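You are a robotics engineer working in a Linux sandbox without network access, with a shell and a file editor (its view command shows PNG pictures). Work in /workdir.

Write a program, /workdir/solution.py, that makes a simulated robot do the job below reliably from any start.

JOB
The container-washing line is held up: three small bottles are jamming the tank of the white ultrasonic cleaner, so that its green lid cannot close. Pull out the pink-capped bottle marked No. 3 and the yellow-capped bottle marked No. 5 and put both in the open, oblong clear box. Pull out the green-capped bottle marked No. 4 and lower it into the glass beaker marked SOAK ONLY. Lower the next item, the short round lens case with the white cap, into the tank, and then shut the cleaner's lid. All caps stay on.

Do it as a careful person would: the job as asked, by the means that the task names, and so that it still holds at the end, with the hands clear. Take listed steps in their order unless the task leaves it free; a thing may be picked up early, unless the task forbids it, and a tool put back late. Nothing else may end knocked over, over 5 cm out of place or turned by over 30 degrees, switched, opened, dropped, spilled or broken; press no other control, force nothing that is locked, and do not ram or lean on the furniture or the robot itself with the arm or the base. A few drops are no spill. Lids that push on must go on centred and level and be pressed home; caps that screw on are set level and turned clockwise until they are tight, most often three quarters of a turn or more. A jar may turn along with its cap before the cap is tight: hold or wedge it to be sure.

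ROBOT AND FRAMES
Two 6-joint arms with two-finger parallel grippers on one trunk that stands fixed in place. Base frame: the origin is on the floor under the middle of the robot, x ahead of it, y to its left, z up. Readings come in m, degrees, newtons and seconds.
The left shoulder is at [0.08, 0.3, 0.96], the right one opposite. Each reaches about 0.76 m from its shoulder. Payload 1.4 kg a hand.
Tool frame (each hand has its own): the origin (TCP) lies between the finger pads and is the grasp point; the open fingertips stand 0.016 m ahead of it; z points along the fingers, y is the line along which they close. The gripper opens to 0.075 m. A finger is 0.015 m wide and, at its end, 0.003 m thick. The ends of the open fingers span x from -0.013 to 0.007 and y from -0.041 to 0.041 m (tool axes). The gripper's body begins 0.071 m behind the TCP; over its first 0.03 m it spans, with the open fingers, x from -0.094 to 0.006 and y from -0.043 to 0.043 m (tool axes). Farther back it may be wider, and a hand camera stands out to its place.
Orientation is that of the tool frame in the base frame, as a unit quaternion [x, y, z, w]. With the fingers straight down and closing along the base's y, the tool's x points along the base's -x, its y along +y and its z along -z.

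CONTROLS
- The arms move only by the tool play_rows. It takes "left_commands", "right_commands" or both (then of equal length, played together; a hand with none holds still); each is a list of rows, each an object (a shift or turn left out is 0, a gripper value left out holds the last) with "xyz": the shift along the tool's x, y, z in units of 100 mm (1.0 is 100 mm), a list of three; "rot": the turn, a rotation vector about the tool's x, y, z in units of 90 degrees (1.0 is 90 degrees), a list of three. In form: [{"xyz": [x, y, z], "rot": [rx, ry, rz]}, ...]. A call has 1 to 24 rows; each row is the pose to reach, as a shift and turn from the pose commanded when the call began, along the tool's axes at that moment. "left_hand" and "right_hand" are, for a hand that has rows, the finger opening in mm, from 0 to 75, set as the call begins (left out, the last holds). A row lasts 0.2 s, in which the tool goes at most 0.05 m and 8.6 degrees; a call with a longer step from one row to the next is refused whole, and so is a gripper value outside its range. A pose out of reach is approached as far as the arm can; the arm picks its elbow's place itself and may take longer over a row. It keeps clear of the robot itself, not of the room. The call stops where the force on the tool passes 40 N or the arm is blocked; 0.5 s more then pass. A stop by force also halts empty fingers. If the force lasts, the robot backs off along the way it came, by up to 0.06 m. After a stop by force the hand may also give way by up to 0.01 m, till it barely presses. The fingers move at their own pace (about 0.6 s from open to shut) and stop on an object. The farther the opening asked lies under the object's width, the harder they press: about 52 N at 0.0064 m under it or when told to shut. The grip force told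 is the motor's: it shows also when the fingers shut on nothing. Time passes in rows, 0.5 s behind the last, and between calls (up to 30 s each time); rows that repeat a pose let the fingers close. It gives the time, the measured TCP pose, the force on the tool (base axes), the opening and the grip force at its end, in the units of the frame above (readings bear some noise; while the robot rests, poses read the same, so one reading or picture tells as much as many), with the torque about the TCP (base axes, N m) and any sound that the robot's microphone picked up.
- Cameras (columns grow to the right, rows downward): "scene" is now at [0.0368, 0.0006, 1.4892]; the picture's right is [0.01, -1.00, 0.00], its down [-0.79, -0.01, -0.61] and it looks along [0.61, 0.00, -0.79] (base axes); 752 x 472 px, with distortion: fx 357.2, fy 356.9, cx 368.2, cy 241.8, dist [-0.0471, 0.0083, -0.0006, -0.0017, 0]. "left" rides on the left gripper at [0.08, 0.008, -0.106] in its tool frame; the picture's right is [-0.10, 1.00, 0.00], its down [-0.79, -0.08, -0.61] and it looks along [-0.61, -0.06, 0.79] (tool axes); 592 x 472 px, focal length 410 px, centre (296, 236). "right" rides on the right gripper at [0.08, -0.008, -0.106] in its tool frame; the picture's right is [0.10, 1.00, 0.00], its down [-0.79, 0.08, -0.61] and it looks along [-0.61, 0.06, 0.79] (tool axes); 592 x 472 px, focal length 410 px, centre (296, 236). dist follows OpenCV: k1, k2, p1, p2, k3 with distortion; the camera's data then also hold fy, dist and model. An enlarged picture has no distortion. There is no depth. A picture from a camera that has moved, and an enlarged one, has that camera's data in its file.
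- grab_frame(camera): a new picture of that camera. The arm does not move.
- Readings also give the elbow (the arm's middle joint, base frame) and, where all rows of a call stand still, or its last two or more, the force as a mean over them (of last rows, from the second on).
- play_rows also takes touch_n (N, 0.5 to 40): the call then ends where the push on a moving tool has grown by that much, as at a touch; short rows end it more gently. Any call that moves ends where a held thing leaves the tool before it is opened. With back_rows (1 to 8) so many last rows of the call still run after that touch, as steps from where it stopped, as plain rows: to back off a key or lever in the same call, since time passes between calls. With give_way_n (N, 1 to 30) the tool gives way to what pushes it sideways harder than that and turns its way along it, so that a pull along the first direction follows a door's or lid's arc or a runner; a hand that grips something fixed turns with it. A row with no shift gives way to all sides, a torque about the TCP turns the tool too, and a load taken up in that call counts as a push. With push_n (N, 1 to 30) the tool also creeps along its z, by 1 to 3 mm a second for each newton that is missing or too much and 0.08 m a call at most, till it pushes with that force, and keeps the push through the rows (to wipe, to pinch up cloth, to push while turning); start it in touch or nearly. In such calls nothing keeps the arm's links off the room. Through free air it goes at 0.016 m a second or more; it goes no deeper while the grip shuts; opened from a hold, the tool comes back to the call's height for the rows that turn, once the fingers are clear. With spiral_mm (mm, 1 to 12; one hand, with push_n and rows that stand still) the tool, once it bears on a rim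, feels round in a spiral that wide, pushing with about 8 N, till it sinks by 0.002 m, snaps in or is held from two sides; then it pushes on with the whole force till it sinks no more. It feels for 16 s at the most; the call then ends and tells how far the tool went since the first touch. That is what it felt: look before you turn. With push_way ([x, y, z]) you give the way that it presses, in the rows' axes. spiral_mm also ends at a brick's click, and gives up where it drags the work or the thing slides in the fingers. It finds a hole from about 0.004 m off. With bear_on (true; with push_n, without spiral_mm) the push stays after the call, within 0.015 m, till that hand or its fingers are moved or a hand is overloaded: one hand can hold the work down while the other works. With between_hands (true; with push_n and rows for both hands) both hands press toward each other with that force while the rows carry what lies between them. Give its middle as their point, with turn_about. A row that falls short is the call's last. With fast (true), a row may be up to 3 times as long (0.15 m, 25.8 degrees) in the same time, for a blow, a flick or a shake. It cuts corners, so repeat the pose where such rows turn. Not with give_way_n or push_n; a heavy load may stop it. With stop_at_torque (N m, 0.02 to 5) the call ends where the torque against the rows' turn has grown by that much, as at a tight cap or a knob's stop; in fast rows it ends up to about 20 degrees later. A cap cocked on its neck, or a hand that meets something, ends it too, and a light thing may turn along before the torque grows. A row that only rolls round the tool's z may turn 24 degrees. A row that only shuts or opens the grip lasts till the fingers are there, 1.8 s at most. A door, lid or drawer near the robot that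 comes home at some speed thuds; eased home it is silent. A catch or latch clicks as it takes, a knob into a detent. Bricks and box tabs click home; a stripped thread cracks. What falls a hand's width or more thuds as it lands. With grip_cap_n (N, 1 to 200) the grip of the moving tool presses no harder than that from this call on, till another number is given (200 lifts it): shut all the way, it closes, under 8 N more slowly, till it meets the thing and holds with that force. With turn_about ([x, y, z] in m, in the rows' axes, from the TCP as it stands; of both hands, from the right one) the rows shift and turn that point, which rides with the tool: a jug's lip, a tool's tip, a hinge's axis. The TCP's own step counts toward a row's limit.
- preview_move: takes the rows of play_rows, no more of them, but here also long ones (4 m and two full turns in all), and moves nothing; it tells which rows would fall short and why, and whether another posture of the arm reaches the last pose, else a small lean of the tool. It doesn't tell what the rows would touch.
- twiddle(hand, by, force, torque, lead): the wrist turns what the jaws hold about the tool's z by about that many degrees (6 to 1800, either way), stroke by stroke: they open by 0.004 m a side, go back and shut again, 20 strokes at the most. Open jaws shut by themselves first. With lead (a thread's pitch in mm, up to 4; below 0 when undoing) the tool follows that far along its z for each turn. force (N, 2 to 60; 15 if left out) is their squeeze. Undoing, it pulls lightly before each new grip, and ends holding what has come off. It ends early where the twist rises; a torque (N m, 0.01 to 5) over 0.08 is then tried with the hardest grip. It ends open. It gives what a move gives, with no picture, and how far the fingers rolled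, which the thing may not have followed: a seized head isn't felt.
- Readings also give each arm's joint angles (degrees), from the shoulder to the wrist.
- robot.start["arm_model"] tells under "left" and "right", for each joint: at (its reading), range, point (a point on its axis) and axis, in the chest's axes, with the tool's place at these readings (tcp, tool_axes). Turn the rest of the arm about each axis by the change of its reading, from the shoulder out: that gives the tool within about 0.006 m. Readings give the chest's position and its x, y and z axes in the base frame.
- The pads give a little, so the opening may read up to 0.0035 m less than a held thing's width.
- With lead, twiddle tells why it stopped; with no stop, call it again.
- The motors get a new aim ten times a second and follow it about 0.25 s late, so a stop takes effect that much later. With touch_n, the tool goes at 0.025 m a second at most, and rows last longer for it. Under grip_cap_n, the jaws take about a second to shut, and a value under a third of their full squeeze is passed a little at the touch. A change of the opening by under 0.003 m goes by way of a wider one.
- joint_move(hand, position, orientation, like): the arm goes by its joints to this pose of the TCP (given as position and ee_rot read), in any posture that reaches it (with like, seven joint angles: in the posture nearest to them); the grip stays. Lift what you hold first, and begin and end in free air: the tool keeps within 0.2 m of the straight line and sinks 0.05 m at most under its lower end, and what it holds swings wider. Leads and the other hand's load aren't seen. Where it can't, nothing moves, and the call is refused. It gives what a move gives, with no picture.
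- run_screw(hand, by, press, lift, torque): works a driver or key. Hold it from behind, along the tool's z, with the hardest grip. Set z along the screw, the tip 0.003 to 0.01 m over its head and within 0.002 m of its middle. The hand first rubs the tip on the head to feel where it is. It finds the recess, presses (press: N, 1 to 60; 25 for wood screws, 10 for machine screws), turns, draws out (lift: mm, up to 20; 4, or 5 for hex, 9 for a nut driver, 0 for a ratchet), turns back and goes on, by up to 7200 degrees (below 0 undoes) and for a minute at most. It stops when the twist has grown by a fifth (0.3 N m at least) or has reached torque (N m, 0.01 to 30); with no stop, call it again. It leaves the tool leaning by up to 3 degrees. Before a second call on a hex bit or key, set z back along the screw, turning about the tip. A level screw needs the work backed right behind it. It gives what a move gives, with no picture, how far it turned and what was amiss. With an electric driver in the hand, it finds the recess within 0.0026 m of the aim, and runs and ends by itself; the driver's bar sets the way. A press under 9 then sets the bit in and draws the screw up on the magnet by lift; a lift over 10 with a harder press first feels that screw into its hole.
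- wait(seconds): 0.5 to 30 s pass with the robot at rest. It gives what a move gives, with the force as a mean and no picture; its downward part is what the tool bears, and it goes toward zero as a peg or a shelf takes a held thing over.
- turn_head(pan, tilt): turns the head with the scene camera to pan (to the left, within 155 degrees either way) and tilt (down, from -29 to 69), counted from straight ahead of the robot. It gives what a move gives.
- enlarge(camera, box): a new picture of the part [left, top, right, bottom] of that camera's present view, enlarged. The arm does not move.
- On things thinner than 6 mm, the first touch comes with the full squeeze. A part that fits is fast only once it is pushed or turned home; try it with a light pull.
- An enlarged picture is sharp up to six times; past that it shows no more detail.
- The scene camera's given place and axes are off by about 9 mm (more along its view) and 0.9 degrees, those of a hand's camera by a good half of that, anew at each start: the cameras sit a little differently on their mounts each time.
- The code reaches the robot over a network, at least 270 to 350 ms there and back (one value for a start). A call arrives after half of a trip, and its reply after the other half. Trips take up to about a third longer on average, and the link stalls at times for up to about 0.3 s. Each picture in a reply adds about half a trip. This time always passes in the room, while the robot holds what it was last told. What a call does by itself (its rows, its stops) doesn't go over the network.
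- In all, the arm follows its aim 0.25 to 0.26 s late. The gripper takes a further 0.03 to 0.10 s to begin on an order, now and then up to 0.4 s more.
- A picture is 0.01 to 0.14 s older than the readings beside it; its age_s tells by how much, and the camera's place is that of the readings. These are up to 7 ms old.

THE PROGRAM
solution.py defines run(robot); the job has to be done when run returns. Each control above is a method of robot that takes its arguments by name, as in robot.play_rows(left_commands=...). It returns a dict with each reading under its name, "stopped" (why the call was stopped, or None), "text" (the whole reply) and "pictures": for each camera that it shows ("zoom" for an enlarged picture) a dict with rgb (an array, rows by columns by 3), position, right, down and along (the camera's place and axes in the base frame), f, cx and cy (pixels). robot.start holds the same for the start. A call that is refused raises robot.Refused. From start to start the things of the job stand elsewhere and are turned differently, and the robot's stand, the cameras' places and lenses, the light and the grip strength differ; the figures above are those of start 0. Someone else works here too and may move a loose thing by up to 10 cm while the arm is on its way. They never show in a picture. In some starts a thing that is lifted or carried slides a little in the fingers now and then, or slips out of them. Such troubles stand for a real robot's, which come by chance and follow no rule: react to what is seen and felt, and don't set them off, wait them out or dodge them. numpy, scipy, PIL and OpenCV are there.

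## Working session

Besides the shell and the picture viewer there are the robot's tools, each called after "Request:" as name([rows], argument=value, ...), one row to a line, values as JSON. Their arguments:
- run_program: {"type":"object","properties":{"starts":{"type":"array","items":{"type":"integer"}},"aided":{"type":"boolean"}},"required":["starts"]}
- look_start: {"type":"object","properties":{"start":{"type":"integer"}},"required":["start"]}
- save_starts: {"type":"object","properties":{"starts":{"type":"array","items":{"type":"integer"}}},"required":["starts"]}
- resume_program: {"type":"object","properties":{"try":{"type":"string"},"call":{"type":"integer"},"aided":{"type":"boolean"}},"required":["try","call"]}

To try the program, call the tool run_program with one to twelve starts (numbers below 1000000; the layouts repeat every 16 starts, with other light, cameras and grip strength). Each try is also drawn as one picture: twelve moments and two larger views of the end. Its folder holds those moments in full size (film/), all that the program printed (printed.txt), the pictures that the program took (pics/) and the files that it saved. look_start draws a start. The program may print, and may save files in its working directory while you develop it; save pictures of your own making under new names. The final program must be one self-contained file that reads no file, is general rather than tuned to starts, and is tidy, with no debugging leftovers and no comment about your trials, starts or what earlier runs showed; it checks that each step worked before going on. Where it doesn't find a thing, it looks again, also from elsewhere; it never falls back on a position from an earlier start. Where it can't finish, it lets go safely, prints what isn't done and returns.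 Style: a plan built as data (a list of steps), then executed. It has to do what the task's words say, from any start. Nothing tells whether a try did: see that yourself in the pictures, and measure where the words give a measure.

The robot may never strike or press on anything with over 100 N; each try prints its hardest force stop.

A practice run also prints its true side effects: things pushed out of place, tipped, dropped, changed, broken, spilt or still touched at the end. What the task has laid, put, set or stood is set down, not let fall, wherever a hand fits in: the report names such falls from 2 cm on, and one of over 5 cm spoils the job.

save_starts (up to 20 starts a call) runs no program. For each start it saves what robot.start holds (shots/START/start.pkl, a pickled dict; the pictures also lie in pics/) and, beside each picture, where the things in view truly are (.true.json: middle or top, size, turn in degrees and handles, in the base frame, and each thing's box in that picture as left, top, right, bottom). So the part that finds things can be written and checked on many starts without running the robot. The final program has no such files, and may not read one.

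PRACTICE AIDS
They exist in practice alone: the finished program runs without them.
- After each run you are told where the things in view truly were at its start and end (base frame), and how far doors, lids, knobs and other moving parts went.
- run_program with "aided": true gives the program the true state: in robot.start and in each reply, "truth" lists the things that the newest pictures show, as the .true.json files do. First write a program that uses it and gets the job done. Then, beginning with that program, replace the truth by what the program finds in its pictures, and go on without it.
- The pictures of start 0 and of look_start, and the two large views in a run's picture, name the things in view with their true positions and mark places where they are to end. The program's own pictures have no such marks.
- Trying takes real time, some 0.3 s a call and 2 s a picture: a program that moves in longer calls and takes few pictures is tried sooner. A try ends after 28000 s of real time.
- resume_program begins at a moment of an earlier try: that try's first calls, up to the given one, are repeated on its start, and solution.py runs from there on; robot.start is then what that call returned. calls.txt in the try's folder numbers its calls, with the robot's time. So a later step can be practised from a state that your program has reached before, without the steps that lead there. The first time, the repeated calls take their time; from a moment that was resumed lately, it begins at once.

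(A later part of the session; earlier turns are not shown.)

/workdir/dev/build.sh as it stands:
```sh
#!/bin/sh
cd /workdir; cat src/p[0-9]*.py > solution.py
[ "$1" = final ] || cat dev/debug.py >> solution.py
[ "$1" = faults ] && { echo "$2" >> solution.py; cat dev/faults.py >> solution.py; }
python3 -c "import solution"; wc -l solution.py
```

```bash
cd /workdir; for s in 129 130 132; do echo == $s; grep -A32 "fault drop" runs/012_start$s/trace.txt | grep -v "find \(clear\|beaker\|lens\|cleaner\)" | cut -c1-170 | head -24; done; echo; grep -A40 "fault drop lens" runs/012_start131/trace.txt | grep -v "find \(clear\|beaker\|cleaner\|pink\|yell\|green\)" | cut -c1-170 | head -24
```

```text
== 129
 127.7 PRINT fault drop yellow-capped bottle foot [-0.0448  0.0082  0.1549]
 132.8 PRINT Trouble (put the yellow-capped bottle No. 5 in the clear box): the arm was stopped: (made up) the held thing left
 139.9   go left [0.562 0.111 1.062] yaw -67 pitch 71 err [-1.3  0.5 -0. ] w 0.0079 call 76
 150.8   go left [0.27 0.42 1.  ] yaw 25 pitch 25 err [0.7 2.4 1.6] w 0.0079 call 78
 151.8 find pink-capped bottle True v45 q0.96 [0.5292 0.2627 0.804 ] err [-13.0, -2.0, 0.0] tilt 0/0  0.1s
 151.8 find yellow-capped bottle True v46 q0.69 [0.542  0.0598 0.8842] err [-17.0, -5.0, 1.0] tilt 90/96  0.3s
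 151.8 find green-capped bottle True v47 q0.91 [ 0.5812 -0.0143  0.862 ] err [-19.0, -6.0, 0.0] tilt 0/0  0.1s
 151.8 find yellow-capped bottle True v52 q [0.542  0.0599 0.8839] err [-17.0, -4.0, 1.0] tilt 90/96  1.1s
 151.8   grasp yellow-capped bottle ('left', 6.27, 0.0815, 0.006) table 2 0.8s
 170.8   go left [0.496 0.076 1.045] yaw -27 pitch 52 err [-0.8 -1.1 -1. ] w 0.0079 call 97
 170.8   correct left v56 q0.84 [-0.9 -0.4  2.6] [-0.1 -0.5 -0.7] off [-18.  -3.   3.] [-0.   0.4  1.4]
 185.8   go left [0.588 0.174 0.912] yaw 41 pitch 65 err [-1.1 -1.5 -0.1] w 0.0451 call 101
 185.8 PRINT Trouble (put the yellow-capped bottle No. 5 in the clear box): the yellow-capped bottle is not where it was seen
 191.7   go left [0.576 0.207 0.958] yaw 41 pitch 66 err [ 0.5  0.  -2. ] w 0.0531 call 104
 200.7   go left [0.27 0.42 1.  ] yaw 25 pitch 25 err [-0.8 -0.8  0.3] w 0.0531 call 106
 201.7 find pink-capped bottle True v63 q0.96 [0.5292 0.2627 0.804 ] err [-13.0, -2.0, 0.0] tilt 0/0  0.1s
 201.7 find yellow-capped bottle True v67 q [0.542 0.06  0.884] err [-17.0, -4.0, 1.0] tilt 90/96  1.1s
 201.7 find green-capped bottle True v68 q0.91 [ 0.5812 -0.0143  0.862 ] err [-19.0, -6.0, 0.0] tilt 0/0  0.1s
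 201.7 find yellow-capped bottle True v73 q [0.5419 0.0598 0.8837] err [-17.0, -5.0, 1.0] tilt 90/95  1.1s
 201.7   grasp yellow-capped bottle ('left', 6.25, 0.0815, 0.006) table 2 0.8s
 222.8   go left [0.496 0.076 1.045] yaw -27 pitch 52 err [ 1.8 -2.1  0.9] w 0.0531 call 128
 222.8   correct left v77 q0.83 [-0.3  0.3 -0.6] [-0.1 -0.  -0.2] off [-19.  -3.   2.] [0.2 0.3 1.4]
 236.9   go left [0.588 0.174 0.912] yaw 41 pitch 65 err [-2.5 -1.9  0.4] w 0.0447 call 132
== 130
 195.2 PRINT fault drop green-capped bottle foot [ 0.0334 -0.0905  0.1651]
 199.8 PRINT Trouble (lower the green-capped bottle No. 4 into the beaker): the arm was stopped: (made up) the held thing left
 206.9   go right [ 0.614 -0.111  1.075] yaw 11 pitch 69 err [-2.8 -0.8  4.2] w 0.0078 call 115
 216.2   go right [ 0.27 -0.42  1.  ] yaw -25 pitch 25 err [-4.4  1.7  0.5] w 0.0078 call 117
 217.3 find pink-capped bottle True v62 q0.97 [0.5264 0.229  0.804 ] err [10.0, -4.0, 0.0] tilt 0/0  0.1s
 217.3 find yellow-capped bottle True v63 q0.95 [0.5042 0.1648 0.804 ] err [10.0, -5.0, 0.0] tilt 0/0  0.1s
 217.3 find green-capped bottle True v64 q0.88 [ 0.6718 -0.1138  0.8805] err [6.0, -5.0, 0.0] tilt 90/92  0.3s
 217.3 find green-capped bottle True v66 q0.88 [ 0.6713 -0.1138  0.8807] err [6.0, -5.0, 0.0] tilt 90/92  0.3s
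 217.3   grasp green-capped bottle ('left', 4.54, 0.0775, 0.006) table 1 0.8s
 242.8   go left [0.619 0.025 0.926] yaw -76 pitch 56 err [-1.1 -0.6 12.8] w 0.0451 call 135
 242.8 PRINT Trouble (lower the green-capped bottle No. 4 into the beaker): the green-capped bottle is not where it was seen
 248.7   go left [0.602 0.054 0.99 ] yaw -76 pitch 58 err [2.1 0.2 5.4] w 0.0525 call 138
 261.6   go left [0.27 0.42 1.  ] yaw 25 pitch 25 err [2.1 1.  1.1] w 0.0525 call 141
 262.7 find pink-capped bottle True v76 q0.96 [0.5264 0.229  0.804 ] err [10.0, -4.0, 0.0] tilt 0/0  0.1s
 262.7 find yellow-capped bottle True v77 q0.95 [0.5042 0.1648 0.804 ] err [10.0, -5.0, 0.0] tilt 0/0  0.1s
 262.7 find green-capped bottle True v78 q0.87 [ 0.6714 -0.1138  0.8806] err [6.0, -5.0, 0.0] tilt 90/92  0.3s
 262.7 find green-capped bottle True v80 q0.86 [ 0.6717 -0.1136  0.8803] err [6.0, -5.0, 0.0] tilt 90/92  0.3s
 262.7   grasp green-capped bottle ('left', 4.48, 0.0775, 0.006) table 1 0.7s
 280.9   go left [ 0.577 -0.016  1.045] yaw -31 pitch 52 err [-0.1 -0.5  2.8] w 0.0525 call 157
 280.9   correct left v84 q0.83 [-2.2  0.9  3.2] [ 1.5  0.7 -0.4] off [ 6. -4. -5.] [-1.9  2.  -2.4]
 292.2   go left [0.618 0.024 0.926] yaw -75 pitch 56 err [ 6.8 -2.3 16.2] w 0.0446 call 161
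 292.2 PRINT Trouble (lower the green-capped bottle No. 4 into the beaker): the green-capped bottle is not where it was seen
 298.0   go left [0.608 0.051 0.993] yaw -75 pitch 59 err [-2.   2.1 -6.2] w 0.0529 call 164
== 132
  61.5 PRINT fault drop pink-capped bottle foot [-0.0133  0.0169  0.156 ]
  66.8 PRINT Trouble (put the pink-capped bottle No. 3 in the clear box): the arm was stopped: (made up) the held thing left
  73.8   go left [0.6   0.073 1.065] yaw -81 pitch 78 err [1.8 3.3 4.4] w 0.0078 call 44
  87.2   go left [0.27 0.42 1.  ] yaw 25 pitch 25 err [-0.2  0.7 -1.3] w 0.0078 call 47
  88.3 find pink-capped bottle True v29 q0.87 [0.5838 0.004  0.8725] err [2.0, -6.0, 0.0] tilt 44/47  0.4s
  88.3 find yellow-capped bottle True v30 q0.75 [ 0.6062 -0.0277  0.862 ] err [5.0, -11.0, -1.0] tilt 9/0  0.1s
  88.3 find green-capped bottle True v31 q0.88 [ 0.603  -0.0639  0.862 ] err [3.0, -6.0, 0.0] tilt 0/0  0.1s
  88.3 find pink-capped bottle True v33 q0.86 [0.5839 0.0041 0.8725] err [2.0, -6.0, 0.0] tilt 44/46  0.4s
  88.3   grasp pink-capped bottle ('left', 2.44, 0.0775, 0.006) table 2 0.4s
 104.4   go left [0.521 0.031 1.045] yaw -30 pitch 52 err [ 0.2 -0.6  0.7] w 0.0078 call 63
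 104.4   correct left v37 q0.78 [-1.  -0.2  4.4] [-0.9 -0.8  0. ] off [ 1. -6.  6.] [-0.8 -0.1  0.2]
 118.0   go left [0.552 0.043 0.993] yaw 46 pitch 39 err [-0.7 -0.2 -1. ] w 0.0451 call 67
 118.0   correct left v38 q0.81 [ 0.8 -4.5 -0.9] [-0.  0. -0.] off [  2. -10.   5.] [-0.8 -0.1  0.2]
 120.3   go left [0.576 0.049 0.962] yaw 46 pitch 39 err [ 0.3  1.2 -3.1] w 0.0451 call 69
 120.3   correct left v39 q0.68 [-0.6  0.7  0.2] [-0. -0.  0.] off [  1. -10.   5.] [-0.8 -0.1  0.2]
 128.9 PRINT Trouble (put the pink-capped bottle No. 3 in the clear box): the left hand stays 15 mm from its goal
 134.0   go left [0.578 0.048 1.006] yaw 46 pitch 40 err [-1.2 -0.5  4.9] w 0.053 call 76
 141.6   go left [0.27 0.42 1.  ] yaw 25 pitch 25 err [-1.1 -0.5  0.5] w 0.053 call 78
 142.6 find pink-capped bottle True v45 q0.85 [0.5831 0.0045 0.8724] err [2.0, -6.0, 1.0] tilt 44/46  0.4s
 142.6 find yellow-capped bottle True v46 q0.86 [ 0.6056 -0.0248  0.862 ] err [5.0, -10.0, -1.0] tilt 7/0  0.1s
 142.6 find green-capped bottle True v47 q0.87 [ 0.603  -0.0639  0.862 ] err [3.0, -6.0, 0.0] tilt 0/0  0.1s
 142.6 find pink-capped bottle True v49 q0.85 [0.5831 0.0045 0.8725] err [2.0, -6.0, 1.0] tilt 44/46  0.4s
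 142.6   grasp pink-capped bottle ('left', 2.42, 0.0775, 0.006) table 2 0.5s

 323.2 PRINT fault drop lens case foot [-0.162  -0.0753  0.1351]
 325.5 SOUND heard: thud, thud, thud
 327.9 PRINT Trouble (lower the lens case into the tank): the arm was stopped: (made up) the held thing left
 335.1   go left [ 0.47  -0.023  1.03 ] yaw -40 pitch 50 err [-0.1 -1.3  8.3] w 0.0081 call 183
 343.7   go left [0.27 0.42 1.  ] yaw 25 pitch 25 err [-1.1 -1.8  0.2] w 0.0081 call 185
 344.8 TRUE MOVE lens case [0.49, -0.04, 0.818] -> [0.184, -0.4, 0.017] -90.0 -91.0 84
 344.8 find lens case True v94 q0.50 [ 0.4887 -0.1613  0.8194] err [301.0, 256.0, 806.0] tilt 84/78  5.1s
 344.8 find lens case True v105 q0.46 [ 0.4876 -0.1611  0.8193] err [300.0, 256.0, 807.0] tilt 84/76  5.3s
 344.8   grasp lens case ('right', 4.36, 0.034, 0.0) table 4 0.9s
 371.5 PRINT Trouble (lower the lens case into the tank): the right arm cannot take the pose at [ 0.46 -0.15  1.  ]
 371.5 find lens case True v116 q0.48 [ 0.4887 -0.1614  0.8195] err [301.0, 256.0, 806.0] tilt 84/79  5.4s
 371.5 find lens case True v127 q0.48 [ 0.2825 -0.0581  0.8158] err [116.0, 339.0, 801.0] tilt 84/82  6.6s
 371.5   grasp lens case ('right', 1.92, 0.033, 0.005) table 4 1.9s
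 400.9 PRINT Trouble (lower the lens case into the tank): the right arm cannot take the pose at [ 0.32 -0.2   1.  ]
 400.9 find lens case True v138 q0.48 [0.1796 0.1028 0.8171] err [14.0, 502.0, 801.0] tilt 84/87  6.1s
 400.9 find lens case True v146 q0.48 [0.1794 0.1026 0.8173] err [13.0, 502.0, 801.0] tilt 84/87  6.1s
 400.9   grasp lens case ('left', 1.44, 0.033, 0.005) table 4 2.4s
 433.9   go left [0.568 0.074 1.045] yaw -24 pitch 52 err [ 2.5 -0.2 -3.2] w 0.0081 call 253
 433.9   correct left v150 q0.83 [-0.6 -3.3  2.9] [ 2.5  2.1 -1.1] off [ 5.  3. -7.] [2.2 2.  1.1]
 437.9 PRINT Trouble (lower the lens case into the tank): the left arm cannot take the pose at [0.44 0.08 1.04]
```

```bash
cd /workdir; dev/build.sh
```

```text
1559 solution.py
```

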